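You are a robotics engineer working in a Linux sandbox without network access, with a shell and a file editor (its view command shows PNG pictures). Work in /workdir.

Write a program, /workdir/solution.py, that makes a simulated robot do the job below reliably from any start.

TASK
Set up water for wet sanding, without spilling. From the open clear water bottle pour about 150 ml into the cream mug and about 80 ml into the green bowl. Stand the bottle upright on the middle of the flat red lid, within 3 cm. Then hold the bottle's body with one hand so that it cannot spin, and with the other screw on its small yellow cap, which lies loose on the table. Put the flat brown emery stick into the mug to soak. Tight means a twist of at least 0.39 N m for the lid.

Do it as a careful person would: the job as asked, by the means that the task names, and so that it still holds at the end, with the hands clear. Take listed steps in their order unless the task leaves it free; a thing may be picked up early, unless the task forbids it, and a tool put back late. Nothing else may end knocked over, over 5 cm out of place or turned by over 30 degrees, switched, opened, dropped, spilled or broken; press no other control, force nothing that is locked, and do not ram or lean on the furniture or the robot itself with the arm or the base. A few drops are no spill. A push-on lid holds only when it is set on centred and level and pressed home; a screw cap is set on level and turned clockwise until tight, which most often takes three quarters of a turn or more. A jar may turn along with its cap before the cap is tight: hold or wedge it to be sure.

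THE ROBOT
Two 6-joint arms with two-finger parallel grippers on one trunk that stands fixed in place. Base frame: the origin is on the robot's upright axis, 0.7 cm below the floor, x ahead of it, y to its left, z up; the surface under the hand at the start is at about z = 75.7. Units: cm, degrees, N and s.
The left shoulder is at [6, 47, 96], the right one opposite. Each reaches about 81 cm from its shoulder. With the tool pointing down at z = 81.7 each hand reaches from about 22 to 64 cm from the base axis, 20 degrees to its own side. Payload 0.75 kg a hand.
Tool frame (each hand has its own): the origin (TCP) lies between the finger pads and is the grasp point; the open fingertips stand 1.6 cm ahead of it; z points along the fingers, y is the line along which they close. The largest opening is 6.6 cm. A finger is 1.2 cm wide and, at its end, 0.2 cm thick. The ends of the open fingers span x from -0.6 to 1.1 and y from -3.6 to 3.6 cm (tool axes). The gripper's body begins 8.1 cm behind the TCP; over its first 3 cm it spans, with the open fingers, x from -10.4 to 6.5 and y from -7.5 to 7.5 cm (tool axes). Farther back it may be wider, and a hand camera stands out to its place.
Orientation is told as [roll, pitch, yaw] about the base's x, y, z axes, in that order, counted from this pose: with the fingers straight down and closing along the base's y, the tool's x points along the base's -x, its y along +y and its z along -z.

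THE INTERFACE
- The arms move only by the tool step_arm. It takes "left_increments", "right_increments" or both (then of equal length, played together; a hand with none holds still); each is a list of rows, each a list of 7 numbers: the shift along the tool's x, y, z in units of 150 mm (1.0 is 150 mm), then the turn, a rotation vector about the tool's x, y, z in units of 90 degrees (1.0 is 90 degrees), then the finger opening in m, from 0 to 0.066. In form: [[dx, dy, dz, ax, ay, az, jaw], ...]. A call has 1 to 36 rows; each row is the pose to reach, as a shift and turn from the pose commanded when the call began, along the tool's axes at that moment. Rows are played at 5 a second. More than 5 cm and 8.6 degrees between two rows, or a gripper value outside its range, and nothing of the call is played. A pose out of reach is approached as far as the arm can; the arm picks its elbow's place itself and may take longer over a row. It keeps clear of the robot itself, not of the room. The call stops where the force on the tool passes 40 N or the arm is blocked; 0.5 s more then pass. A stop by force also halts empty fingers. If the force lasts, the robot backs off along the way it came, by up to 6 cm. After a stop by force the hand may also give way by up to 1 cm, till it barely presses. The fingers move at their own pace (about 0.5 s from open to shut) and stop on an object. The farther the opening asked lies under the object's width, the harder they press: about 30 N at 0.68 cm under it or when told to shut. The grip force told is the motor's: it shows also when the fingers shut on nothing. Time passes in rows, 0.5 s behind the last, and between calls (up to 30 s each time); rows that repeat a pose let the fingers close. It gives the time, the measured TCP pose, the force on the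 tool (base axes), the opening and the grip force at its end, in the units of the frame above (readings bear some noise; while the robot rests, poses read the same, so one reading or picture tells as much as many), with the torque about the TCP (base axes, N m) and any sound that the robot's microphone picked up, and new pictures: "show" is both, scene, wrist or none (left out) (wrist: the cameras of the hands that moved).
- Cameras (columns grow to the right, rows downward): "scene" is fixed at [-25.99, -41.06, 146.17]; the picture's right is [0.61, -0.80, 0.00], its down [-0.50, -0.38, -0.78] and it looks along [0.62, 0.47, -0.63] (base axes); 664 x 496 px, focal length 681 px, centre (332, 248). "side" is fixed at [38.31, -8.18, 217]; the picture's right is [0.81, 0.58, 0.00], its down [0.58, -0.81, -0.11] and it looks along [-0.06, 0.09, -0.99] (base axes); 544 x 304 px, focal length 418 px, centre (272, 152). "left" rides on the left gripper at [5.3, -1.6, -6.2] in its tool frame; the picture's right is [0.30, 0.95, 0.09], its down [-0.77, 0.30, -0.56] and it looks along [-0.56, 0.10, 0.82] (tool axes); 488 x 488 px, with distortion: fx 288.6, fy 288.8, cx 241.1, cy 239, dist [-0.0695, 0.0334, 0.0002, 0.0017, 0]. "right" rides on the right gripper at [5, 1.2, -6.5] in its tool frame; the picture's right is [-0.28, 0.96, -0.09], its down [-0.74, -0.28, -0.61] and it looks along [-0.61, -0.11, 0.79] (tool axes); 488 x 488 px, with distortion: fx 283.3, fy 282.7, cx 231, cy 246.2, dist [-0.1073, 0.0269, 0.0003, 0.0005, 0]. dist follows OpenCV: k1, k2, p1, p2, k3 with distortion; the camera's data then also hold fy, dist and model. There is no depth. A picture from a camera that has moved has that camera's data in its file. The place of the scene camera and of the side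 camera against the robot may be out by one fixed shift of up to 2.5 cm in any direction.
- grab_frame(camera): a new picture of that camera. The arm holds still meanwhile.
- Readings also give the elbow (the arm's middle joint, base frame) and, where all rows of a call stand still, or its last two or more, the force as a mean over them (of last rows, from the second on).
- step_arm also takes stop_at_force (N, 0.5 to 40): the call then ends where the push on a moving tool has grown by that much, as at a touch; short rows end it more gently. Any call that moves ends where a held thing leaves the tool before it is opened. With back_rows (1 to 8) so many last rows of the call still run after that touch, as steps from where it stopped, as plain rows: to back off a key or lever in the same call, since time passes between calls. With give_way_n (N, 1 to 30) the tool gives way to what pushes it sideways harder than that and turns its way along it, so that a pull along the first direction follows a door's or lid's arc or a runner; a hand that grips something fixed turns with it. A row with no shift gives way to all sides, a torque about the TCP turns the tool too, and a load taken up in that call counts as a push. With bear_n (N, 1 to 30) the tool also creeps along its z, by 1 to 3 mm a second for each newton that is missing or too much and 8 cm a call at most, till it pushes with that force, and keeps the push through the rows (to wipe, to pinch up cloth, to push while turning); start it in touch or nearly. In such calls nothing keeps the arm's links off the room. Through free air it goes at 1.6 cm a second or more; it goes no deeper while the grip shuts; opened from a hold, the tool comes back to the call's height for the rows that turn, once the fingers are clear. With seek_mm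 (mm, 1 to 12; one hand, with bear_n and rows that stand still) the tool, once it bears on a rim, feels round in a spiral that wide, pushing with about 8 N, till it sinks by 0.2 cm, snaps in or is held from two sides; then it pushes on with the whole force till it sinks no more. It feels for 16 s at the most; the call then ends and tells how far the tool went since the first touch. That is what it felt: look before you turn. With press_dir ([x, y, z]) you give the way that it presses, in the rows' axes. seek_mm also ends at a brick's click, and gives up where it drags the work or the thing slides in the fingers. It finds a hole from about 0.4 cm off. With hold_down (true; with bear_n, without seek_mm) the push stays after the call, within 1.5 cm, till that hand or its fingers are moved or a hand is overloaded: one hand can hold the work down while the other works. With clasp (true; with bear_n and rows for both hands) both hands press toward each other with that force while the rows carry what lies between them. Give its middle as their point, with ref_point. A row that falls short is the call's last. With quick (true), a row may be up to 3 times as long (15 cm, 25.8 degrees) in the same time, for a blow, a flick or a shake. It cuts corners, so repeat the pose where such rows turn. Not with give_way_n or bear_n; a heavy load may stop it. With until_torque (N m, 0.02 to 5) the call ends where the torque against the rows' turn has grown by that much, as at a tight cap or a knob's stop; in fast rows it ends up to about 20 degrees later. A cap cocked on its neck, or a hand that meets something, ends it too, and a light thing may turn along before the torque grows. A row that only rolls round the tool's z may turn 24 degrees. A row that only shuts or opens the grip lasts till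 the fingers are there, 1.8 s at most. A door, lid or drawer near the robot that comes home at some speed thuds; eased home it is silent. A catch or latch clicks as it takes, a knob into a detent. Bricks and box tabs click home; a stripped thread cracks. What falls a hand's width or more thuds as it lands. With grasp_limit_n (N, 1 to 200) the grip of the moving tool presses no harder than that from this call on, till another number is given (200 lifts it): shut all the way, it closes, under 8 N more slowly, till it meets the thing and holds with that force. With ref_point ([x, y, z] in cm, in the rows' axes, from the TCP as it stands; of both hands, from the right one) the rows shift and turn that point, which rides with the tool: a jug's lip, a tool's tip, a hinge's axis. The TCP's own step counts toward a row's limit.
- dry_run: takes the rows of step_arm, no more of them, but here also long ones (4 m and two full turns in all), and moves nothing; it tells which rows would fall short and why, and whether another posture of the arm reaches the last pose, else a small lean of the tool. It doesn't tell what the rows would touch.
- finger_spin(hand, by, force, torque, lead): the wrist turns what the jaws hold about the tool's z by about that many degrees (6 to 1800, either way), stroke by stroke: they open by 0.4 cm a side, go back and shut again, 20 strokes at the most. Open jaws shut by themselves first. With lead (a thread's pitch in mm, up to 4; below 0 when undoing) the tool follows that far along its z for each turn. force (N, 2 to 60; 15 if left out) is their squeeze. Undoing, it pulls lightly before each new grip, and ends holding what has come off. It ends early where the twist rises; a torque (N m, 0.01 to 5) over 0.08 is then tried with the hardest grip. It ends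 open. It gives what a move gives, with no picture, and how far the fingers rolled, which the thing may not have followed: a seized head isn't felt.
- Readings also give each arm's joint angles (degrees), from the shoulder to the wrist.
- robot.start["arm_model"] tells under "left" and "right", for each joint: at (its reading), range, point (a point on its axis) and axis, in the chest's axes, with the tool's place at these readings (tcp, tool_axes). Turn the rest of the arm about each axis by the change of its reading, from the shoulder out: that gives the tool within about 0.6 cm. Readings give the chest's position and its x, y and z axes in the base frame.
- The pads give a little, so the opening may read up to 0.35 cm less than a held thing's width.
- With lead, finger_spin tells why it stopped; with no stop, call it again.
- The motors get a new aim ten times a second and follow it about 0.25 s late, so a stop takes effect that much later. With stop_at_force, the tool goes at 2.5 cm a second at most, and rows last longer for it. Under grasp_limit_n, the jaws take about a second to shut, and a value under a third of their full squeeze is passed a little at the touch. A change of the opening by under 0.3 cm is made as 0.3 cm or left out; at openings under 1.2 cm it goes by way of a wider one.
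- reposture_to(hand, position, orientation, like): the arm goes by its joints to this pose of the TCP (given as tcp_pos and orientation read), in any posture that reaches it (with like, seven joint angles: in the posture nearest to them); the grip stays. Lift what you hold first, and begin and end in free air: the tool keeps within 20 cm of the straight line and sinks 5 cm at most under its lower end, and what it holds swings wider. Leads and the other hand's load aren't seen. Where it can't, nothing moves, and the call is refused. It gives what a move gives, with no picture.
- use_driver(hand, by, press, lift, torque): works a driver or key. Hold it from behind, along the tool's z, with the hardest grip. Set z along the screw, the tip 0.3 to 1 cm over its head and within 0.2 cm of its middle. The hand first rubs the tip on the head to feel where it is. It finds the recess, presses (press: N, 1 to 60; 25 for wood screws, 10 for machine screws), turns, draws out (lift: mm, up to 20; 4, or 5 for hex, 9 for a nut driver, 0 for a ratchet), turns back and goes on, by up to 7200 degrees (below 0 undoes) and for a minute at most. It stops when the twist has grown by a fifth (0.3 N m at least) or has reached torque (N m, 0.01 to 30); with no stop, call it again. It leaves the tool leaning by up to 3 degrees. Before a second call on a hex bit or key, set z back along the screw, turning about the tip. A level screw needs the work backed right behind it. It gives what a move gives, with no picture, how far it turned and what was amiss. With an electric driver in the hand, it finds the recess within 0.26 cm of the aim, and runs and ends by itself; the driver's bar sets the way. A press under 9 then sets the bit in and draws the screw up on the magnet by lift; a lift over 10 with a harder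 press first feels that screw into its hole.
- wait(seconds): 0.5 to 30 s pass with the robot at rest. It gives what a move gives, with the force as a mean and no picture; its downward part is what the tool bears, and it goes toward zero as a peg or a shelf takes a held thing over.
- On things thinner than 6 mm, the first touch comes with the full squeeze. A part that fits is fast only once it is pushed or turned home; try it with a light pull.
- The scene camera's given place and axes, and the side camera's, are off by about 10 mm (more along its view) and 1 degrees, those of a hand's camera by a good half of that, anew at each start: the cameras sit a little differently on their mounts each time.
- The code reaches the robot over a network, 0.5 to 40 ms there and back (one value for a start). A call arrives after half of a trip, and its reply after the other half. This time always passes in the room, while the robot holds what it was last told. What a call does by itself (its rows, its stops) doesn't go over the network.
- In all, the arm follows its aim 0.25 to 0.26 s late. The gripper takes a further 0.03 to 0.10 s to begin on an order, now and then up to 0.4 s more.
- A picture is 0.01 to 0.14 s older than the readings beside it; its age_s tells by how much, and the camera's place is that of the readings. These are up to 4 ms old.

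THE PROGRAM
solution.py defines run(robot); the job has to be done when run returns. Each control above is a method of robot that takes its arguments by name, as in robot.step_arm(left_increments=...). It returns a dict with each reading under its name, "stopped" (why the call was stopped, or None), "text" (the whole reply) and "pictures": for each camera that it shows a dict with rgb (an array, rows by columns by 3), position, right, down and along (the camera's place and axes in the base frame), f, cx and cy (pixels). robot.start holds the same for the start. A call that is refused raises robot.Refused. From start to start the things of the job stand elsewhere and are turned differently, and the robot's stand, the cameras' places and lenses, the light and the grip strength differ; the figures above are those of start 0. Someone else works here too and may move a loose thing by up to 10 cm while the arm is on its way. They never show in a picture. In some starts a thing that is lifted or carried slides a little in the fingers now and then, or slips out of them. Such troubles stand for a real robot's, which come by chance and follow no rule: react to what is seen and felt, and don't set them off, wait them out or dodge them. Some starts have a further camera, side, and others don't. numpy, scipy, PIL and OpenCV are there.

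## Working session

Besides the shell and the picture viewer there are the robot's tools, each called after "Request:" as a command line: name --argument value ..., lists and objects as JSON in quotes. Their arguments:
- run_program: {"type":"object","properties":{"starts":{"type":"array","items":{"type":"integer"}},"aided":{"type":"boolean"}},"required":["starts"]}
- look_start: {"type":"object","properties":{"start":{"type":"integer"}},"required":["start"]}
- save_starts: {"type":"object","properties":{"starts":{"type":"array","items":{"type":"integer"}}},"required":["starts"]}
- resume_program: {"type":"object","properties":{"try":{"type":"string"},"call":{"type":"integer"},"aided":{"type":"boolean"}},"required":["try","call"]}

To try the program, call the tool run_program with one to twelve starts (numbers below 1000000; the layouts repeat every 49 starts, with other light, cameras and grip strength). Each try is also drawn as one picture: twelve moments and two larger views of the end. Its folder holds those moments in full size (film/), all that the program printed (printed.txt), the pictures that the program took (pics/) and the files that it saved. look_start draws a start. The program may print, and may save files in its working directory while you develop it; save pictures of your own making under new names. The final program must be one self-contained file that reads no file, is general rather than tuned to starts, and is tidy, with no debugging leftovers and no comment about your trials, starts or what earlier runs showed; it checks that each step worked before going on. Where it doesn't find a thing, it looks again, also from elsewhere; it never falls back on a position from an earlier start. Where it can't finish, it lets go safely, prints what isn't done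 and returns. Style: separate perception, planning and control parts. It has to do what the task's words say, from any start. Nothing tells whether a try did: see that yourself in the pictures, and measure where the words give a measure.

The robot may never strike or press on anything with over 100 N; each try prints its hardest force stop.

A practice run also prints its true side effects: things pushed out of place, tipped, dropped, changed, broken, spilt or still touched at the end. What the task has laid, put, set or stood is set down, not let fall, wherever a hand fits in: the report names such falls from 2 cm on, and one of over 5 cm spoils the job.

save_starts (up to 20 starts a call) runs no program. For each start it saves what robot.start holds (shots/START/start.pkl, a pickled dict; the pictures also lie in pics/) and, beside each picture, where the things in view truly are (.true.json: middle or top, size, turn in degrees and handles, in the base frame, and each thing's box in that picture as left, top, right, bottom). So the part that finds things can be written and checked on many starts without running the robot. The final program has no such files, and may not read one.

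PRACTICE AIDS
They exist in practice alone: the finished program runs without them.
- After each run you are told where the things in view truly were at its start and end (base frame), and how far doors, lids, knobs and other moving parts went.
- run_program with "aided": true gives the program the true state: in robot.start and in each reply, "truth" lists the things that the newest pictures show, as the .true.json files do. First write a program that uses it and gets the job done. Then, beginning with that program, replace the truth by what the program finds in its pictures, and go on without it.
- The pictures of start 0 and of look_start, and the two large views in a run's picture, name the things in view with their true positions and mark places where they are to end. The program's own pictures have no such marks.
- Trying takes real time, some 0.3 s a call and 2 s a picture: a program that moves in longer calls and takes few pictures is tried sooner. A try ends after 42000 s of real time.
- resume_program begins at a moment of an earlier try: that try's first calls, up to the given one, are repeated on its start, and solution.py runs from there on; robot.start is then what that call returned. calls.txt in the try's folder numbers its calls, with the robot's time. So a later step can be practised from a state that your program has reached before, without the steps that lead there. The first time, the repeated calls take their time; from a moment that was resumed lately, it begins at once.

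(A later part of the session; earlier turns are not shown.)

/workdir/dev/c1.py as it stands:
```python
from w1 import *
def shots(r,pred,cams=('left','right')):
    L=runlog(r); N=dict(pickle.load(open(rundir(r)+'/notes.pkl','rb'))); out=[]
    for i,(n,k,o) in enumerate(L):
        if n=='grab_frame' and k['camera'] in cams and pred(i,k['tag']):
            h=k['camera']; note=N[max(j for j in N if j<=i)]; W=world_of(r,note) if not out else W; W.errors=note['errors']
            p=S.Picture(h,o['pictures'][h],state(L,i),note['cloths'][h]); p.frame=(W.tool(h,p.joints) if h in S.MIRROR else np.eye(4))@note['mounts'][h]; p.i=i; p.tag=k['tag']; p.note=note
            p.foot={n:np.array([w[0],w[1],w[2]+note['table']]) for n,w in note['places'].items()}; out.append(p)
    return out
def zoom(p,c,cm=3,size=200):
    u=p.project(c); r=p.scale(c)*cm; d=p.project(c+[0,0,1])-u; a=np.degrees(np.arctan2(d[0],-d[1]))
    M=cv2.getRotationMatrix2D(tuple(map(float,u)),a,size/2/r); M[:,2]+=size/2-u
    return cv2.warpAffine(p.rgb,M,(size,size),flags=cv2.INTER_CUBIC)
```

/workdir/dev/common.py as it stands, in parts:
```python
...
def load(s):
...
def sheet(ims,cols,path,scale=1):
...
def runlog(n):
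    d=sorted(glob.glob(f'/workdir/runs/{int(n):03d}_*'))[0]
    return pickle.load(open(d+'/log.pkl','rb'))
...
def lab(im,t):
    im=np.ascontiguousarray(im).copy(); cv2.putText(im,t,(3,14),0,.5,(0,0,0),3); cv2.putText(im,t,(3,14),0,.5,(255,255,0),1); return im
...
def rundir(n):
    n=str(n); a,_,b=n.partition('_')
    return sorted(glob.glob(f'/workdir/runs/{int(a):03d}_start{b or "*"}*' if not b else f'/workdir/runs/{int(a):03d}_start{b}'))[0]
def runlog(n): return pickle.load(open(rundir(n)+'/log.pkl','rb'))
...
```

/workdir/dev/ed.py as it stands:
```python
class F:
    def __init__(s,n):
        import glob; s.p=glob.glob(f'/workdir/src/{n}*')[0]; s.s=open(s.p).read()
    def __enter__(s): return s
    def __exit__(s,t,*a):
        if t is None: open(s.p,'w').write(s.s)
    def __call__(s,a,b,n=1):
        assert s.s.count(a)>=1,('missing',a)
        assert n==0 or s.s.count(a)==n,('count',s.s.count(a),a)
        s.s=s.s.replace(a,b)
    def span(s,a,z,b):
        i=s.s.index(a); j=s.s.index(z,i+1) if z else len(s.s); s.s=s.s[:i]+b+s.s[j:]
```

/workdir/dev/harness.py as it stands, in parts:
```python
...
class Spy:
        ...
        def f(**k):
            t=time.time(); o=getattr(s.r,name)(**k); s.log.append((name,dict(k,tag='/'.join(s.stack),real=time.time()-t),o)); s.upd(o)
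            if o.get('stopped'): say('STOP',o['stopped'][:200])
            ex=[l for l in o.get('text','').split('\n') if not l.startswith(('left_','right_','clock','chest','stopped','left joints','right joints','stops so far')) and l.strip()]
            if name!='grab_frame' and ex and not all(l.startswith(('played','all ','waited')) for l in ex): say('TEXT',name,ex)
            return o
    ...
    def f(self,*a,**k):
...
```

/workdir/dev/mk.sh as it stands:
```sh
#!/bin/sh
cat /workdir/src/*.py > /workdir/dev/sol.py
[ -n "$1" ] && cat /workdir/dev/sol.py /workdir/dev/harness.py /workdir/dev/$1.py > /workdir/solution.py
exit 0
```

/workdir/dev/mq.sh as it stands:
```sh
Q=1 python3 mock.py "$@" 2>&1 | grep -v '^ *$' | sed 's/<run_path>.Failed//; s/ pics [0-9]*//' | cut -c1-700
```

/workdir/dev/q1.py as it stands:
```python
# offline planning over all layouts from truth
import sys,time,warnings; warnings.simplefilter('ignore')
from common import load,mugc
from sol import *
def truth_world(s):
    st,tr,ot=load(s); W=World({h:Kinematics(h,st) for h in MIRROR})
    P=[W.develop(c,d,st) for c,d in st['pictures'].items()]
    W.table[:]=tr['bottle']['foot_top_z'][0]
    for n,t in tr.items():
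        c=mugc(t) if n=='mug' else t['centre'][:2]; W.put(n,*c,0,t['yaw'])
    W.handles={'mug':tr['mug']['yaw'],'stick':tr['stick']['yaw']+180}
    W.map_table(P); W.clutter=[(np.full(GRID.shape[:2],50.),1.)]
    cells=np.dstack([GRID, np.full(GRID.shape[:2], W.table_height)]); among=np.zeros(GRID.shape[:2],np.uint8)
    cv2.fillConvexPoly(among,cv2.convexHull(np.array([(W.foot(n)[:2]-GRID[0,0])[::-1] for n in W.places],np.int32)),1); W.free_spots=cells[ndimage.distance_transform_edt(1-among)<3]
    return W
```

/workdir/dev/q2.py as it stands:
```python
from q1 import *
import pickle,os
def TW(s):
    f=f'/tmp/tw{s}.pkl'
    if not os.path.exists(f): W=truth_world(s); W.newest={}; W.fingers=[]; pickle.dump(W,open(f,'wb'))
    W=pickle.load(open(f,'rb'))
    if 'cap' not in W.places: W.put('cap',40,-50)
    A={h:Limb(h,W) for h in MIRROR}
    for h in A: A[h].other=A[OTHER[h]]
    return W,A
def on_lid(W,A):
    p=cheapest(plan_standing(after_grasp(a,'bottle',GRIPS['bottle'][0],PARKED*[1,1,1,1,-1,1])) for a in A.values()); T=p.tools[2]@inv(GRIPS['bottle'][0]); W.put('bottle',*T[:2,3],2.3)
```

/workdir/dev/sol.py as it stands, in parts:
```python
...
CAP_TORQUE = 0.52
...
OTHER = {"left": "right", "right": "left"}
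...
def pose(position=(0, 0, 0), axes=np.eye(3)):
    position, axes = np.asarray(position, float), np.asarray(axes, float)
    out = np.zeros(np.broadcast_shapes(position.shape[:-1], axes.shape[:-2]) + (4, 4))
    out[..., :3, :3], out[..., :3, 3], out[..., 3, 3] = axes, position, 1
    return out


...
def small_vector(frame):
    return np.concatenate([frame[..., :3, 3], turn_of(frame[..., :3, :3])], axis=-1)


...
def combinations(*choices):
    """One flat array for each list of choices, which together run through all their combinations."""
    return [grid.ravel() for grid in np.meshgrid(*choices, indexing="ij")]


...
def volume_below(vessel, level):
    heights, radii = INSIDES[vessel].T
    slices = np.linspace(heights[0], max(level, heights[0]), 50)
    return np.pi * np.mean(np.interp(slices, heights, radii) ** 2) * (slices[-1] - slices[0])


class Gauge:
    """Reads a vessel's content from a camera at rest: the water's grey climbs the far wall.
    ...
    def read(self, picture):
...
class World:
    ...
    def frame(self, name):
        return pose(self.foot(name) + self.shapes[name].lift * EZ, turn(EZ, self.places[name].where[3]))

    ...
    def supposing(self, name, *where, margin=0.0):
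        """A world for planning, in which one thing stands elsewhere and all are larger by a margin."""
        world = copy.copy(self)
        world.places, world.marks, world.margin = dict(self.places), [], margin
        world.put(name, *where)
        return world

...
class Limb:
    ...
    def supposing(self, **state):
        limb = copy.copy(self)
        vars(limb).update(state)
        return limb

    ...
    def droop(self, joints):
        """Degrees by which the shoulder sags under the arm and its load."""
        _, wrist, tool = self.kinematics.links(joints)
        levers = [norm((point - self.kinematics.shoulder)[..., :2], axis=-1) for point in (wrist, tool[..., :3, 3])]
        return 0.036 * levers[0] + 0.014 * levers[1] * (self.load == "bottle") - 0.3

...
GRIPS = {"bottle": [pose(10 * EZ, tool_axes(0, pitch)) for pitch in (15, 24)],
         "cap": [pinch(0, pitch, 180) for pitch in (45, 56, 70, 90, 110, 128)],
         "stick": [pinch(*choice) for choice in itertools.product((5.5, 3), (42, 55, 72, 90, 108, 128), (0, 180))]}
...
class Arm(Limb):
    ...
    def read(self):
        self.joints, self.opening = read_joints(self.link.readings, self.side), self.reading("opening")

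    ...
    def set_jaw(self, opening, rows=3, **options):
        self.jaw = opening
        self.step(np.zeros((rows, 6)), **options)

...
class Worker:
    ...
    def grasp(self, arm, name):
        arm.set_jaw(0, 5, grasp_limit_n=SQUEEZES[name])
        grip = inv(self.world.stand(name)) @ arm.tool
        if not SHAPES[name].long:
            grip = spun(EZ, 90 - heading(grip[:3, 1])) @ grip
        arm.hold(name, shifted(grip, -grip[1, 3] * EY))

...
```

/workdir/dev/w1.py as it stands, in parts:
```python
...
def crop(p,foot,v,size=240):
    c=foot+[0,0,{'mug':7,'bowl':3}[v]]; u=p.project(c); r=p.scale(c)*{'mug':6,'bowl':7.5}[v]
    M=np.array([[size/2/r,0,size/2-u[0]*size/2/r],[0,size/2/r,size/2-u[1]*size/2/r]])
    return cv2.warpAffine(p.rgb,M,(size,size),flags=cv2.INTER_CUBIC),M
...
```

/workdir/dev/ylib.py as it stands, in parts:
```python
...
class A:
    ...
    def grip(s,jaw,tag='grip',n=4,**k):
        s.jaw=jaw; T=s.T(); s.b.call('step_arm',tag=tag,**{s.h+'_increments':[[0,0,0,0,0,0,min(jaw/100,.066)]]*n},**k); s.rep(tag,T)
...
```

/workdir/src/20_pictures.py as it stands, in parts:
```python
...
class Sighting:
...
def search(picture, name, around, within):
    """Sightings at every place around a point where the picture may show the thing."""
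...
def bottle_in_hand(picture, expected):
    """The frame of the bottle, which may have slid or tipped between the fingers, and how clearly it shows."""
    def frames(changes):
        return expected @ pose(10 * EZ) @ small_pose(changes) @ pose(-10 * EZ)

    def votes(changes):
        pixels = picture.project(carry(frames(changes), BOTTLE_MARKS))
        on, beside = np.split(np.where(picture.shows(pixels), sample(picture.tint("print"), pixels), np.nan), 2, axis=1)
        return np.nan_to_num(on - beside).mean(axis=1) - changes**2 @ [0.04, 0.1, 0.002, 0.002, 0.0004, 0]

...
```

```bash
cd /workdir/dev; python3 - <<'EOF'
from ed import F
with F('20') as f:
    f.span('    depths, heights, tilts = np.arange(-2.4','\n\ndef seen_in_hand','''    def best_from(depth):
        changes = np.column_stack(combinations(depth, 0, np.arange(-4, 3, 0.12), 0, np.arange(-12, 13, 1.5), 0))
        for size in (1, 1, 0.6, 0.6, 0.3, 0.3, 0.15, 0):
            changes = changes[votes(changes).argmax()] + size * nudges
        return changes[0]

    nudges = np.column_stack(combinations(*[[-1, 0, 1]] * 5, 0)) * [0.2, 0.1, 0.1, 1, 1, 0]
    bests = np.array([best_from(depth) for depth in np.arange(-1.8, 1.3, 0.3)])
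    return frames(bests[votes(bests).argmax()]), votes(bests).max()
''')
EOF
sh mk.sh; python3 - <<'EOF'
from c1 import *
import time,sol029 as O
from numpy.linalg import inv
for r in ['20_110','20_149','20_152','20_158','20_108','20_122','20_107','20_144','20_115','19_100','19_117','19_136']:
  for p in shots(r,lambda i,t: t.endswith(('bring:bottle:mug/glance:mug','bring:bottle:bowl/glance:bowl','bring:bottle:lid/glance:lid')),('right','left')):
    tool=p.frame@inv(p.note['mounts'][p.source]); g=p.note['grips'][p.source][1]
    N=dict(pickle.load(open(rundir(r)+'/notes.pkl','rb'))); g=N[min(j for j in N if j>=p.i)]['grips'][p.source][1]
    g=min(S.GRIPS['bottle'],key=lambda G:np.linalg.norm(G[:3,:3]-g[:3,:3])); E=tool@inv(g); t=time.time()
    out=[]
    for M in (S,O):
        F,c=M.bottle_in_hand(p,E); out.append(f"{c:.2f} {S.small_vector(S.pose(-10*S.EZ)@inv(E)@F@S.pose(10*S.EZ)).round(1)[:5]}")
    print(r,p.i,*out)
EOF
cat /tmp/mq0.txt
```

```text
20_110 53 0.71 [-0.2 -0.4  0.  -1.   0.4] 0.45 [-0.2 -0.2 -0.2  0.9  6.2]
20_110 150 0.75 [-0.2 -0.3  0.1 -0.9 -0.1] 0.74 [-0.2 -0.3  0.  -0.9 -0. ]
20_110 316 0.71 [-0.2 -0.3  0.  -0.1 -1.5] 0.71 [-0.2 -0.3  0.  -0.1 -1.5]
20_110 429 0.46 [-1.2 -0.2  0.2 -2.6  4.1] 0.42 [-0.1  0.   0.3 -1.6 -2.1]
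20_149 39 0.70 [-0.1  0.2 -0.2  0.3 -8.7] 0.70 [-0.1  0.2 -0.2  0.3 -8.7]
20_149 176 0.53 [ 0.2 -0.2  0.3 -0.1 -1.3] 0.52 [ 0.3 -0.2  0.5  0.5 -4. ]
20_149 258 0.48 [ 0.2 -0.1  0.3 -0.8  1.4] 0.47 [ 0.1 -0.2  0.2  0.   0.3]
20_152 41 0.56 [0.  0.2 0.1 1.4 0.8] 0.45 [-0.   0.2  0.   0.4  3.7]
20_152 168 0.73 [-0.  -0.1 -2.4  0.1 -2.9] 0.73 [ 0.  -0.1 -2.4  0.1 -2.7]
20_152 177 0.74 [-0.  -0.1 -2.4  0.1 -2.9] 0.73 [-0.  -0.1 -2.4  0.4 -2.5]
20_152 251 0.64 [-0.2 -0.2 -2.5 -0.6 -1.8] 0.64 [-0.2 -0.2 -2.5 -0.6 -1.8]
20_158 62 0.78 [0.2 0.1 0.1 0.  0.1] 0.78 [0.2 0.1 0.1 0.  0.1]
20_158 156 0.69 [ 0.2  0.1  0.1  0.6 -1.2] 0.69 [ 0.2  0.1  0.1  0.6 -1.2]
20_158 220 0.77 [ 0.2  0.1  0.1 -0.3 -1.6] 0.77 [ 0.2  0.1  0.1 -0.3 -1.6]
20_108 41 0.73 [ 0.3  0.1  0.   0.7 -0.2] 0.71 [ 0.3  0.1  0.   0.8 -1. ]
20_108 131 0.59 [ 0.2  0.1 -0.1 -0.4  2.6] 0.59 [ 0.2  0.1 -0.1 -0.4  2.6]
20_108 241 0.67 [ 0.2  0.2 -0.  -0.1 -0.9] 0.67 [ 0.2  0.2 -0.  -0.1 -0.9]
20_122 37 0.60 [ 0.1  0.2  0.1 -0.1 -2.4] 0.50 [ 0.2  0.1 -0.  -1.4  5. ]
20_122 148 0.64 [ 0.1  0.2 -0.  -0.4  1.7] 0.64 [ 0.1  0.2 -0.  -0.4  1.7]
20_122 222 0.61 [ 0.1  0.2 -0.  -1.5  1.8] 0.61 [ 0.1  0.2 -0.  -1.5  1.8]
20_107 62 0.62 [-0.2  0.2 -0.2  0.6 -0.9] 0.44 [0.3 0.1 0.2 0.2 0.2]
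20_107 162 0.52 [-0.2  0.2 -0.1  0.1 -3.5] 0.42 [ 0.2  0.3  0.3  1.3 -1.8]
20_107 248 0.44 [-0.2  0.1 -0.   2.5 -8.8] 0.41 [ 0.3  0.1  0.2 -0.5  0.8]
20_144 61 0.55 [ 0.1  0.1 -0.  -0.   1.7] 0.55 [ 0.1  0.1 -0.  -0.   1.7]
20_144 194 0.80 [-0.3 -0.1 -0.1  1.1  0.6] 0.80 [-0.3 -0.1 -0.1  1.1  0.6]
20_144 266 0.72 [-0.3 -0.1 -0.1  1.2  0.5] 0.72 [-0.3 -0.1 -0.1  1.2  0.5]
20_115 41 0.45 [-0.6  0.1 -0.2  1.6  3.3] 0.45 [-0.6  0.1 -0.2  1.6  3.3]
20_115 156 0.35 [ 0.   0.3 -0.1  0.7 -1.2] 0.34 [-0.2  0.2 -0.3  2.1 -0.9]
20_115 222 0.35 [-0.7  0.2 -0.8 -0.7  2.4] 0.35 [-0.7  0.2 -0.8 -0.7  2.4]
19_100 40 0.36 [0.  0.2 0.2 0.2 0.7] 0.36 [0.  0.2 0.2 0.2 0.7]
19_100 157 0.53 [ 0.  -0.2 -0.   0.1 -2.3] 0.53 [ 0.  -0.2 -0.   0.1 -2.3]
19_100 290 0.54 [-0.  -0.2 -0.1  0.1 -0.9] 0.54 [-0.  -0.2 -0.1  0.1 -0.9]
19_100 430 0.50 [-0.  -0.2 -0.1  0.3 -0.8] 0.50 [-0.  -0.2 -0.1  0.3 -0.8]
19_117 39 0.56 [ 0.  -0.   0.1 -0.   1. ] 0.55 [ 0. -0.  0.  0.  1.]
19_117 141 0.62 [ 0.  -0.1  0.1  0.1 -0. ] 0.62 [ 0.  -0.1  0.1  0.1 -0. ]
19_117 207 0.53 [ 0.1 -0.1  0.1 -0.7  0.5] 0.51 [ 0.  -0.   0.  -0.3  0.8]
19_136 41 0.65 [ 0.2  0.   0.3 -0.8 -2.2] 0.65 [ 0.2  0.   0.3 -0.8 -2.2]
19_136 139 0.66 [ 0.2 -0.   0.3 -0.7 -2.6] 0.66 [ 0.2 -0.   0.3 -0.7 -2.6]
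19_136 191 0.61 [ 0.2 -0.   0.3  0.3 -2.2] 0.61 [ 0.2 -0.   0.3  0.3 -2.2]
0:486/149/80 1:502/153/78 2:481/149/77 3:488/152/79 4:501/149/78 5:449/149/78 6:470/151/79 7:416/151/76 8:480/150/78 9:496/150/78 10:408/146/78 11:492/148/78 12:478/141/78 13:450/151/77 14:439/153/77 15:487/150/79 16:496/151/76 17:487/150/77 18:480/150/80 19:399/148/80 20:520/149/77 
21 sim 502 cpu 25 ml 151/75/0 lid 1.1 tight,reach,soak 
 22:457/153/78 23:446/152/77 24:509/149/77 25:507/149/78 26:510/150/77 27:406/150/79 28:483/152/80 29:512/148/78 30:419/153/80 31:470/152/80 32:441/152/78 33:489/152/78 34:470/150/78 35:471/150/79 36:482/152/79 
37 sim 482 cpu 24 ml 152/79/0 lid 0.5 reach,tight,soak 
 38:409/142/80 39:456/150/78 40:499/152/77 41:446/149/78 42:456/150/80 43:501/152/77 44:470/149/79 45:495/152/79 
46 sim 522 cpu 27 ml 150/78/0 lid 0.5 reach,tight,soak 
 47:457/149/76 48:479/150/78 
```

```bash
cd /workdir/dev; python3 - <<'EOF'
from q2 import *
import re
W,A=TW(0)
out=[]
for n in range(49):
    T=open(f'/tmp/m/{n}/printed.txt').read().split('\n')
    i=next(k for k,l in enumerate(T) if 'grasp(' in l and 'bottle' in l)
    h='left' if 'left' in T[i] else 'right'
    j=next(k for k,l in enumerate(T) if 'POURED' in l)
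    Q=[np.array(re.search(r' q=\[([^\]]*)\]',l).group(1).split(),float) for l in T[i-1:j] if f' {h[0]} ' in l and ' q=[' in l]
    a=A[h].supposing(load='bottle')
    out.append((round(float(a.droop(Q[0])),2),round(float(max(a.droop(q) for q in Q[2:])),2),n,h[0]))
print(sorted(out)[::-1][:14]); print(sorted(out,key=lambda o:-o[1])[:8])
import glob
for f in sorted(glob.glob('/workdir/runs/0[12]*_start*/printed.txt')):
    if f[14:17] not in('017','018','019','020'): continue
    T=open(f).read().split('\n')
    i=next((k for k,l in enumerate(T) if 'grasp(' in l and 'bottle' in l),None)
    if i is None: continue
    h='left' if 'left' in T[i] else 'right'
    q=np.array(re.search(r' q=\[([^\]]*)\]',T[i-1]).group(1).split(),float)
    print(f[14:-12],round(float(A[h].supposing(load='bottle').droop(q)),2),'STOP' in T[i+1],end='; ')
EOF
```

```text
[(2.39, 1.71, 5, 'l'), (2.24, 1.41, 28, 'l'), (2.22, 1.7, 36, 'l'), (2.21, 1.19, 2, 'l'), (2.19, 2.11, 12, 'r'), (2.19, 1.41, 3, 'l'), (2.19, 1.32, 31, 'l'), (2.18, 1.62, 29, 'l'), (2.18, 1.31, 27, 'l'), (2.16, 1.29, 33, 'l'), (2.15, 1.32, 8, 'l'), (2.14, 1.52, 34, 'l'), (2.13, 1.25, 40, 'l'), (2.13, 0.92, 37, 'l')]
[(1.81, 2.18, 30, 'r'), (1.89, 2.16, 23, 'r'), (2.19, 2.11, 12, 'r'), (2.05, 2.04, 21, 'l'), (1.91, 1.93, 45, 'l'), (1.58, 1.87, 24, 'l'), (2.11, 1.85, 0, 'l'), (1.73, 1.78, 26, 'l')]
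017_start52 2.45 False; 017_start62 1.88 False; 017_start68 2.18 False; 017_start77 2.46 False; 018_start51 1.79 False; 018_start58 2.25 False; 018_start64 2.16 False; 018_start95 2.12 False; 019_start100 2.3 False; 019_start103 2.48 False; 019_start104 2.1 False; 019_start106 2.14 False; 019_start109 2.17 False; 019_start117 2.3 False; 019_start119 2.37 False; 019_start136 1.54 False; 020_start107 2.3 False; 020_start108 1.68 False; 020_start110 2.41 False; 020_start115 1.82 False; 020_start122 1.54 False; 020_start143 2.51 True; 020_start144 1.87 False; 020_start149 2.37 False; 020_start152 2.49 False; 020_start153 2.24 False; 020_start158 2.18 False; 020_start168 2.13 False; 
```

```bash
cd /workdir/dev; sh mk.sh f0; cp sol.py sol030.py; sh mq.sh '[12,5]'
```

```text
12:477/142/76 5:451/149/78 
```

Request:
run_program --starts '[192,193,202,217,159,201,207,219]'

```text
start 192: the program ran to its end; ended at 549 s after 386 calls; force stops 0; side effects: water bottle broken; picture: runs/030_start192/film.png
truly, at the start (base frame, cm): water bottle middle [40.3, 13.9, 84.8], turned 126.0 degrees; mug middle [25.9, 19.5, 78.9], turned 22.0 degrees; bowl middle [49.4, -14.5, 76.4], turned 18.0 degrees; lid middle [27.8, -4.6, 76.0], turned 96.0 degrees; emery stick middle [31.6, -16.4, 74.7], turned -165.0 degrees; lid middle [27.2, 7.2, 74.8], turned 132.0 degrees; springless cord lock middle [47.2, 27.7, 74.7], turned 70.0 degrees; cord lock button middle [49.3, 24.4, 74.7], slid to -0.0 (shut 0.0, open 0.4); cord lock button middle [50.7, 14.0, 74.7], slid to -0.0 (shut 0.0, open 0.4); blocked cord lock middle [50.2, 23.6, 74.7], turned -132.0 degrees; cord lock button middle [51.0, 21.8, 74.7], slid to -0.0 (shut 0.0, open 0.4); cord lock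 middle [51.5, 14.9, 74.7], turned 46.0 degrees; blocked cord lock middle [51.7, 18.3, 74.7], turned 156.0 degrees; cord lock middle [52.0, 21.3, 74.7], turned -117.0 degrees; cord lock button middle [54.5, 17.8, 74.7], slid to -0.0 (shut 0.0, open 0.4); cord lock button middle [53.3, 25.7, 74.7], slid to -0.0 (shut 0.0, open 0.4)
truly, at the end (base frame, cm): water bottle middle [27.3, -4.2, 87.1], turned -99.0 degrees; mug middle [25.9, 19.5, 78.9], turned 22.0 degrees; bowl middle [49.4, -14.5, 76.4], turned 18.0 degrees; lid middle [27.7, -4.6, 76.0], turned 96.0 degrees; emery stick middle [25.0, 20.2, 81.8], turned -117.0 degrees; lid middle [27.3, -4.2, 97.5], turned -172.0 degrees
truly, parts that move: cord lock button slides from 0 (shut) to 4 (open) mm: -0 at the start, -0 to -0 on the way, -0 at the end
                                                                                                                                                                                                                                                                                                                                                                                                                                                                                                                                                                                                                                                                                                                                                                                                                                                                                                                                                                                                                                                                                                                                                                                                                                                                                                                                                                                                                                                                                                                                                                                                                              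                                                                                                                                                                                                                                                                                                                                                                                                                                                                                                                                                                                                                                                                                                                                                                                                                                                                                                                                                         [] [154, 76]

start 193: the program ran to its end; ended at 613 s after 413 calls; force stops 0; side effects: none; picture: runs/030_start193/film.png
truly, at the start (base frame, cm): water bottle middle [40.5, 2.3, 85.2], turned -46.0 degrees; mug middle [35.6, 26.4, 79.3], turned -135.0 degrees; bowl middle [43.4, -20.7, 76.8], turned -139.0 degrees; lid middle [28.4, -3.0, 76.4], turned 87.0 degrees; emery stick middle [25.4, -19.2, 75.0], turned 37.0 degrees; lid middle [31.4, 8.1, 75.2], turned 90.0 degrees; springless cord lock middle [52.8, 25.7, 75.1], turned 61.0 degrees; cord lock button middle [54.1, 11.6, 75.1], slid to -0.0 (shut 0.0, open 0.4); cord lock button middle [54.4, 22.0, 75.1], slid to -0.0 (shut 0.0, open 0.4); cord lock button middle [53.3, 26.6, 75.1], slid to -0.0 (shut 0.0, open 0.4); cord lock middle [55.0, 12.3, 75.1], turned 37.0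 degrees; blocked cord lock middle [55.1, 21.1, 75.1], turned -141.0 degrees; cord lock button middle [55.6, 19.2, 75.1], slid to -0.0 (shut 0.0, open 0.4); blocked cord lock middle [55.7, 15.6, 75.1], turned 146.0 degrees; cord lock button middle [56.4, 16.6, 75.1], slid to -0.0 (shut 0.0, open 0.4); cord lock middle [56.5, 18.5, 75.1], turned -126.0 degrees
truly, at the end (base frame, cm): water bottle middle [28.3, -3.2, 87.5], turned -9.0 degrees; mug middle [35.6, 26.4, 79.3], turned -135.0 degrees; bowl middle [43.4, -20.7, 76.8], turned -139.0 degrees; lid middle [28.3, -3.0, 76.4], turned 87.0 degrees; emery stick middle [35.9, 26.2, 82.1], turned 58.0 degrees
truly, parts that move: cord lock button slides from 0 (shut) to 4 (open) mm: -0 at the start, -0 to -0 on the way, -0 at the end
                                                                                                                                                                                                                                                                                                                                                                                                                                                                                                                                                                                                                                                                                                                                                                                                                                                                                                                                                                                                                                                                                                                                                                                                                                                                                                                                                                                                                                                                                                                                                                                                                                                      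                                                                                                                                                                                                                                                                                                                                                                                                                                                                                                                                                                                                                                                                                                                                                                                                                                                                                                                                 [] [152, 77]

start 202: the program ran to its end; ended at 562 s after 412 calls; force stops 0; side effects: water bottle broken; picture: runs/030_start202/film.png
truly, at the start (base frame, cm): water bottle middle [44.8, 0.8, 86.2], turned -146.0 degrees; mug middle [33.3, 19.8, 80.3], turned -156.0 degrees; bowl middle [49.2, -15.4, 77.8], turned 179.0 degrees; lid middle [28.8, -9.2, 77.4], turned 89.0 degrees; emery stick middle [27.1, -26.9, 76.1], turned 154.0 degrees; lid middle [30.7, 2.4, 76.2], turned 40.0 degrees; springless cord lock middle [51.9, 20.6, 76.1], turned 64.0 degrees; cord lock button middle [53.7, 17.0, 76.1], slid to -0.0 (shut 0.0, open 0.4); cord lock button middle [52.4, 21.6, 76.1], slid to -0.0 (shut 0.0, open 0.4); cord lock button middle [53.8, 6.6, 76.1], slid to -0.0 (shut 0.0, open 0.4); blocked cord lock middle [54.4, 16.1, 76.1], turned -139.0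 degrees; cord lock middle [54.7, 7.3, 76.1], turned 40.0 degrees; cord lock button middle [55.0, 14.2, 76.1], slid to -0.0 (shut 0.0, open 0.4); blocked cord lock middle [55.3, 10.7, 76.1], turned 149.0 degrees; cord lock button middle [55.8, 11.6, 76.1], slid to -0.0 (shut 0.0, open 0.4); cord lock middle [55.9, 13.6, 76.1], turned -124.0 degrees
truly, at the end (base frame, cm): water bottle middle [29.0, -9.3, 88.5], turned -86.0 degrees; mug middle [33.3, 19.8, 80.3], turned -156.0 degrees; bowl middle [49.2, -15.4, 77.8], turned 179.0 degrees; lid middle [28.8, -9.2, 77.4], turned 89.0 degrees; emery stick middle [33.8, 19.3, 83.2], turned 48.0 degrees
truly, parts that move: cord lock button slides from 0 (shut) to 4 (open) mm: -0 at the start, -0 to -0 on the way, -0 at the end
                                                                                                                                                                                                                                                                                                                                                                                                                                                                                                                                                                                                                                                                                                                                                                                                                                                                                                                                                                                                                                                                                                                                                                                                                                                                                                                                                                                                                                                                                                                                                                                                                                                                 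                                                                                                                                                                                                                                                                                                                                                                                                                                                                                                                                                                                                                                                                                                                                                                                                                                                                                                                      [] [153, 74]

start 217: the program ran to its end; ended at 569 s after 382 calls; force stops 0; side effects: none; picture: runs/030_start217/film.png
truly, at the start (base frame, cm): water bottle middle [42.7, -0.7, 86.1], turned -4.0 degrees; mug middle [44.6, 32.8, 80.2], turned 136.0 degrees; bowl middle [49.0, -11.2, 77.7], turned -93.0 degrees; lid middle [31.6, -1.1, 77.3], turned 89.0 degrees; emery stick middle [31.6, -20.7, 76.0], turned 61.0 degrees; lid middle [33.1, 10.6, 76.1], turned 82.0 degrees; cord lock button middle [56.6, 14.6, 76.0], slid to -0.0 (shut 0.0, open 0.4)
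truly, at the end (base frame, cm): water bottle middle [30.8, -2.6, 88.5], turned 13.0 degrees; mug middle [44.6, 32.8, 80.2], turned 136.0 degrees; bowl middle [49.0, -11.2, 77.7], turned -93.0 degrees; lid middle [31.6, -1.1, 77.3], turned 89.0 degrees; emery stick middle [47.5, 31.3, 83.1], turned 175.0 degrees; lid middle [30.9, -2.6, 98.8], turned -171.0 degrees
truly, parts that move: cord lock button slides from 0 (shut) to 4 (open) mm: -0 at the start, -0 to -0 on the way, -0 at the end
                                                                                                                                                                                                                                                                                                                                                                                                                                                                                                                                                                                                                                                                                                                                                                                                                                                                                                                                                                                                                                                                                                                                                                                                                                                                                                                                                                                                                                                                                                                                                                                                                                                                                                                                                                                                                                                                                                                                                                           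                                                                                                                                                                                                                                                                                                                                                                                                                                                                                                                                                                                                            [] [144, 74]

start 159: the program ran to its end; ended at 560 s after 454 calls; force stops 0; side effects: water bottle broken; picture: runs/030_start159/film.png
truly, at the start (base frame, cm): water bottle middle [64.3, -58.0, 86.6], turned -139.0 degrees; mug middle [64.5, -48.1, 80.7], turned 136.0 degrees; bowl middle [57.7, -74.8, 78.2], turned -146.0 degrees; lid middle [48.3, -57.5, 77.8], turned 46.0 degrees; emery stick middle [44.1, -77.1, 76.4], turned 51.0 degrees
truly, at the end (base frame, cm): water bottle middle [48.6, -56.2, 88.9], turned 101.0 degrees; mug middle [64.5, -48.1, 80.7], turned 136.0 degrees; bowl middle [57.7, -74.8, 78.2], turned -146.0 degrees; lid middle [48.3, -57.4, 77.8], turned 46.0 degrees; emery stick middle [67.1, -50.2, 83.6], turned 148.0 degrees; lid middle [48.6, -56.2, 99.3], turned 84.0 degrees
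truly, parts that move: cord lock button slides from 0 (shut) to 4 (open) mm: -0 at the start, -0 to -0 on the way, -0 at the end
                                                                                                                                                                                                                                                                                                                                                                                                                                                                                                                                                                                                                                                                                                                                                                                                                                                                                                                                                                                                                                                                                                                                                                                                                                                                                                                                                                                                                                                                                                                                                                                                                                                                                                                                                                                                                                                                                                                                                                                                                                                                                                                                                                                                                                                                                                                                                              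                                                                                                                                                                                                                         [] [180, 82]

start 201: the program ran to its end; ended at 562 s after 373 calls; force stops 0; side effects: water bottle broken; picture: runs/030_start201/film.png
truly, at the start (base frame, cm): water bottle middle [49.6, -5.5, 86.1], turned 141.0 degrees; mug middle [46.9, 24.0, 80.2], turned 145.0 degrees; bowl middle [56.5, -20.4, 77.7], turned -97.0 degrees; lid middle [38.2, -10.7, 77.3], turned 97.0 degrees; emery stick middle [30.5, -21.4, 75.9], turned 95.0 degrees; lid middle [38.3, 0.3, 76.1], turned 102.0 degrees
truly, at the end (base frame, cm): water bottle middle [38.0, -10.8, 88.4], turned 141.0 degrees; mug middle [46.9, 24.0, 80.2], turned 145.0 degrees; bowl middle [56.5, -20.4, 77.7], turned -97.0 degrees; lid middle [38.2, -10.7, 77.3], turned 96.0 degrees; emery stick middle [48.1, 21.4, 83.0], turned 82.0 degrees
truly, parts that move: cord lock button slides from 0 (shut) to 4 (open) mm: -0 at the start, -0 to -0 on the way, -0 at the end
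                                                                                                                                                                                                                                                                                                                                                                                                                                                                                                                                                                                                                                                                                                                                                                                                                                                                                                                                                                                                                                                                                                                                                                                                                                                                                                                                                                                                                                                                                                                                                                                                                                                                                                                                                                                                                                                                                                                                                                                                                                                                                                                                                                                                                                                                                                                                                                                                                                                                                                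                                                                                       [] [158, 74]

start 207: the program ran to its end; ended at 529 s after 367 calls; force stops 0; side effects: none; picture: runs/030_start207/film.png
truly, at the start (base frame, cm): water bottle middle [43.4, 8.3, 85.6], turned 96.0 degrees; mug middle [30.7, 21.0, 79.7], turned -100.0 degrees; bowl middle [48.6, -7.1, 77.2], turned -100.0 degrees; lid middle [31.1, -0.6, 76.8], turned 95.0 degrees; emery stick middle [37.1, -19.2, 75.5], turned 15.0 degrees; lid middle [30.7, 11.0, 75.6], turned 56.0 degrees; cord lock button middle [54.3, 16.8, 75.5], slid to -0.0 (shut 0.0, open 0.4); cord lock middle [55.1, 17.6, 75.5], turned 44.0 degrees; springless cord lock middle [51.4, 30.6, 75.5], turned 68.0 degrees; blocked cord lock middle [55.4, 21.0, 75.5], turned 153.0 degrees; blocked cord lock middle [54.2, 26.4, 75.5], turned -134.0 degrees; cord lock middle [55.9, 23.9, 75.5], turned -119.0 degrees; cord lock button middle [58.3, 20.4, 75.5], slid to -0.0 (shut 0.0, open 0.4); cord lock middle [59.4, 20.5, 75.5], turned -85.0 degrees; cord lock middle [57.8, 29.3, 75.5], turned -20.0 degrees
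truly, at the end (base frame, cm): water bottle middle [30.9, -2.0, 87.9], turned 124.0 degrees; mug middle [30.7, 21.0, 79.7], turned -100.0 degrees; bowl middle [48.6, -7.1, 77.2], turned -100.0 degrees; lid middle [31.1, -0.6, 76.8], turned 95.0 degrees; emery stick middle [29.9, 21.5, 82.6], turned 46.0 degrees; lid middle [30.9, -2.0, 98.3], turned 169.0 degrees
truly, parts that move: cord lock button slides from 0 (shut) to 4 (open) mm: -0 at the start, -0 to -0 on the way, -0 at the end
                                                                                                                                                                                                                                                                                                                                                                                                                                                                                                                                                                                                                                                                                                                                                                                                                                                                                                                                                                                                                                                                                                                                                                                                                                                                                                                                                                                                                                                                                                                                                                                                                                                                                                                                                                                                                                                                                                                                                                           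                                                                                                                                                                                                                                                                                                                                                                                                                                                                                                                                                                                                            [] [153, 79]

start 219: the program ran to its end; ended at 510 s after 376 calls; force stops 0; side effects: water bottle broken; picture: runs/030_start219/film.png
truly, at the start (base frame, cm): water bottle middle [43.8, -3.4, 86.0], turned -44.0 degrees; mug middle [37.3, 8.5, 80.1], turned 54.0 degrees; bowl middle [47.3, -21.6, 77.6], turned 155.0 degrees; lid middle [27.3, -6.5, 77.2], turned 91.0 degrees; emery stick middle [35.7, -22.5, 75.9], turned -98.0 degrees; lid middle [28.7, 4.9, 76.0], turned 99.0 degrees; cord lock button middle [53.3, 6.9, 75.9], slid to -0.0 (shut 0.0, open 0.4); cord lock middle [54.3, 7.5, 75.9], turned 34.0 degrees; blocked cord lock middle [55.2, 10.9, 75.9], turned 143.0 degrees; cord lock button middle [55.9, 11.8, 75.9], slid to -0.0 (shut 0.0, open 0.4); cord lock button middle [55.3, 14.4, 75.9], slid to -0.0 (shut 0.0, open 0.4); cord lock button middle [54.2, 17.3, 75.9], slid to -0.0 (shut 0.0, open 0.4); blocked cord lock middle [54.9, 16.4, 75.9], turned -144.0 degrees; springless cord lock middle [52.8, 21.0, 75.9], turned 58.0 degrees; cord lock middle [56.2, 13.7, 75.9], turned -129.0 degrees; cord lock button middle [57.9, 9.8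, 75.9], slid to -0.0 (shut 0.0, open 0.4)
truly, at the end (base frame, cm): water bottle middle [27.2, -6.6, 88.3], turned 28.0 degrees; mug middle [37.3, 8.5, 80.1], turned 54.0 degrees; bowl middle [47.3, -21.6, 77.6], turned 155.0 degrees; lid middle [27.3, -6.5, 77.2], turned 91.0 degrees; emery stick middle [36.6, 5.4, 83.0], turned 112.0 degrees
truly, parts that move: cord lock button slides from 0 (shut) to 4 (open) mm: -0 at the start, -0 to -0 on the way, -0 at the end
                                                                                                                                                                                                                                                                                                                                                                                                                                                                                                                                                                                                                                                                                                                                                                                                                                                                                                                                                                                                                                                                                                                                                                                                                                                                                                                                                                                                                                                                                                                                                                                                                                                                                                                                                                                                                                                                                                                                                                                         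                                                                                                                                                                                                                                                                                                                                                                                                                                                                                                                                                                                              [] [150, 84]
```

```bash
cd /workdir/dev; python3 - <<'EOF'
from w1 import *
for s,b in [(192,1),(202,1),(159,1),(201,1),(219,1),(193,0),(217,0),(207,0)]:
    r=f'30_{s}'; L=runlog(r)
    I=[i for i,(n,k,o) in enumerate(L) if 'stroke' in k.get('tag','') and 'until_torque' in k]
    sp='left' if 'left_increments' in L[I[0]][1] else 'right'; h=S.OTHER[sp]
    F=[o[h+'_finger_force'] for n,k,o in L[I[0]:I[-1]+1] if h+'_finger_force' in o]
    print(r,'BROKEN' if b else 'ok',round(np.mean(F),1),max(F),[(L[i][1]['until_torque'].__round__(2),bool(L[i][2]['stopped']),L[i][2][h+'_opening'],L[i][2][sp+'_finger_force'],L[i][2][sp+'_torque'][2]) for i in I[-3:]])
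    for i,(n,k,o) in enumerate(L):
        t=o.get('text','')
        if any(w in t for w in ('sound','crack','heard','thud','crunch','click')): print('   ',i,k.get('tag'),[l for l in t.split('\n') if any(w in l for w in ('sound','crack','heard','thud','crunch','click'))])
import glob
for d in sorted(glob.glob('/workdir/runs/0[12][09]_*')):
    n=d.split('/')[-1]
    if n[:3] not in ('019','020'): continue
    L=pickle.load(open(d+'/log.pkl','rb'))
    print(n[9:],max([o[h+'_finger_force'] for _,k,o in L for h in S.MIRROR if h+'_opening' in o and 4.9<o[h+'_opening']<5.9]),end='; ')
EOF
```

```text
30_192 BROKEN 27.9 28.6 [(0.15, False, 4.9, 12.3, 0.1), (0.15, True, 4.9, 13.3, -0.38), (np.float64(0.52), True, 4.9, 32.6, 0.02)]
    320 screw_cap/stroke ['heard: crack']
30_202 BROKEN 24.3 26.9 [(0.15, True, 4.78, 14.2, -0.37), (np.float64(0.52), False, 4.62, 28.6, 0.61), (np.float64(0.52), True, 4.62, 28.6, 0.12)]
    341 screw_cap/set_jaw ['heard: crack']
30_159 BROKEN 27.6 32.3 [(0.15, True, 5.05, 12.4, -0.35), (np.float64(0.52), False, 4.86, 32.9, 0.44), (np.float64(0.52), True, 4.81, 32.9, 0.07)]
    359 screw_cap/stroke/set_jaw ['heard: crack']
30_201 BROKEN 26.8 28.5 [(0.15, False, 4.79, 12.8, 0.14), (0.15, True, 4.62, 13.0, -0.27), (np.float64(0.52), True, 4.59, 32.9, 0.11)]
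    289 screw_cap/set_jaw ['heard: crack']
30_219 BROKEN 27.0 27.5 [(0.15, False, 4.58, 12.5, 0.08), (0.15, True, 4.58, 12.7, -0.41), (np.float64(0.52), True, 4.58, 32.3, 0.09)]
    310 screw_cap/set_jaw ['heard: crack']
30_193 ok 28.0 29.5 [(0.15, False, 5.15, 12.7, 0.01), (0.15, True, 5.15, 12.5, -0.31), (np.float64(0.52), True, 5.13, 32.7, 0.06)]
30_217 ok 27.3 27.8 [(0.15, True, 5.23, 15.7, -0.2), (np.float64(0.52), False, 5.23, 32.0, 0.65), (np.float64(0.52), True, 5.23, 32.9, -0.2)]
30_207 ok 27.5 33.1 [(0.15, False, 5.13, 12.8, 0.05), (0.15, True, 5.1, 13.1, -0.29), (np.float64(0.52), True, 5.02, 33.0, 0.1)]
100 18.1; 103 19.3; 104 19.0; 106 21.0; 109 19.0; 117 19.5; 119 19.3; 136 19.6; 107 19.0; 108 20.2; 110 19.4; 115 19.6; 122 19.4; 143 17.4; 144 22.0; 149 18.7; 152 19.4; 153 19.4; 158 19.5; 168 19.3; 
```

```bash
cd /workdir/runs; for d in 030*; do echo "$d: $(grep -c 'cap_offset' $d/printed.txt) offsets; $(grep -c RAISED $d/printed.txt) raised; $(grep -c 'find(' $d/printed.txt) finds; $(grep -c 'pick_up(' $d/printed.txt) picks"; grep "tip(" $d/printed.txt | sed -E 's/.*None//; s/( :0)+/ 0../; s/ :/ /g' | cut -c1-300; done
```

```text
030_start159: 3 offsets; 0 raised; 10 finds; 5 picks
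 0.. 179 cpu 2.7
 0.. 74 67 77 76 76 79 cpu 2.1
030_start192: 4 offsets; 0 raised; 8 finds; 5 picks
 0.. 15 24 25 39 42 57 64 66 75 84 98 107 117 123 130 134 141 140 146 145 154 cpu 3.0
 0.. 19 28 34 41 49 49 56 65 68 74 cpu 1.5
030_start193: 7 offsets; 0 raised; 6 finds; 5 picks
 0.. 40 0 11 20 25 32 54 50 59 71 86 94 104 116 116 118 126 138 137 144 147 147 149 cpu 3.1
 0.. 17 20 24 35 34 48 52 53 56 62 73 74 cpu 1.5
030_start201: 3 offsets; 0 raised; 6 finds; 5 picks
 0.. 38 17 2 9 15 27 33 37 47 58 63 66 77 94 96 105 111 123 129 134 140 144 134 153 156 cpu 3.0
 0.. 23 27 32 36 53 49 53 73 76 cpu 1.5
030_start202: 3 offsets; 0 raised; 8 finds; 4 picks
 0.. 13 17 18 23 36 48 58 72 77 81 92 101 115 124 130 133 133 146 145 149 cpu 3.2
 0.. 14 26 19 30 39 45 48 55 62 76 cpu 1.3
 71 71 71 73 71 71 71 71 70 71 73 70 71 73 73 70 71 80 74 76 82 
030_start207: 3 offsets; 0 raised; 8 finds; 4 picks
 0.. 7 8 8 14 38 41 50 54 64 73 81 89 106 114 124 131 132 133 142 147 155 cpu 2.9
 0.. 7 18 24 28 36 36 48 46 49 61 62 76 cpu 1.6
030_start217: 3 offsets; 0 raised; 8 finds; 5 picks
 0.. 73 0 0 30 28 31 38 38 52 62 64 74 85 98 101 110 119 135 138 155 cpu 2.6
 0.. 23 27 27 24 30 45 49 59 62 68 73 cpu 1.5
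030_start219: 3 offsets; 0 raised; 8 finds; 4 picks
 0.. 9 15 9 22 40 30 39 58 62 74 85 92 104 111 113 121 132 139 146 139 144 149 153 cpu 3.2
 0.. 14 19 28 35 39 49 62 59 64 67 73 71 70 77 74 84 cpu 1.7
```

```bash
cd /workdir/dev; python3 - <<'EOF'
from ed import F
with F('05') as f:
    f('CAP_TORQUE = 0.52','CAP_TORQUE = 0.48')
with F('90') as f:
    f('''            holder.set_jaw(0, 2, grasp_limit_n=FIRM)
''','')
    f('''18, FIRM, torque)[1]
                   for torque in CAP_TORQUE * np.array([1, 1, 0.9, 0.82])):''','''18, 45, torque)[1]
                   for torque in CAP_TORQUE * np.array([1, 1, 0.94, 0.88])):''')
with F('80') as f:
    f('''SQUEEZES = {"bottle": 22, "cap": 24, "stick": 20}
FIRM = 45
''','''# The bottle's thin wall bears no harder grip.
SQUEEZES = {"bottle": 22, "cap": 24, "stick": 20}
''')
EOF
sh mk.sh f0; python3 - <<'EOF'
from w1 import *
from c1 import shots
ims=[]
for r in ('30_159','20_110'):
    L=runlog(r)
    P=shots(r,lambda i,t:t in('pour:mug/glance:mug','pour:mug/tip','pour:mug'),('left',))
    foot=P[1].foot['mug']; N=dict(pickle.load(open(rundir(r)+'/notes.pkl','rb')))
    for p in P: p.frame=N[P[0].i]['frames']['left']
    d=P[0].frame[:3,3]-foot-[0,0,9.5]; print(r,len(P),P[0].frame[:3,3],np.linalg.norm(d),np.degrees(np.arcsin(d[2]/np.linalg.norm(d))),P[0].joints)
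    g=S.Gauge('mug',foot,P[0],0); k=np.argmax(g.seen.sum(1)>=10); print('lowest seen',g.heights[k],S.volume_below('mug',g.heights[k]))
    for k in (0,-9,-7,-5,-4,-1): ims.append(lab(crop(P[k],foot,'mug',200)[0],f'{r} {k}'))
    Q=shots(r,lambda i,t:i>P[-1].i,('scene',))[0]; ims.append(crop(Q,foot,'mug',200)[0])
    d=Q.frame[:3,3]-foot-[0,0,9.5]; print('scene',np.linalg.norm(d),np.degrees(np.arcsin(d[2]/np.linalg.norm(d))))
sheet(ims,7,'/tmp/a.png')
EOF
```

```text
30_159 44 [ 37.23  -0.71 131.36] 72.9309331012621 38.95439227204767 [ 51.   17.8  53.5  21.3  46.1 134.2]
lowest seen 3.71 116.04086794642843
scene 142.71056839049388 47.97033616203452
20_110 40 [ 37.16  -0.3  131.49] 72.8806465514567 38.93284412116084 [ 53.9  18.2  54.8  10.5  41.5 146.4]
lowest seen 3.71 116.04086794642843
scene 169.32273943677293 39.963935739446924
```

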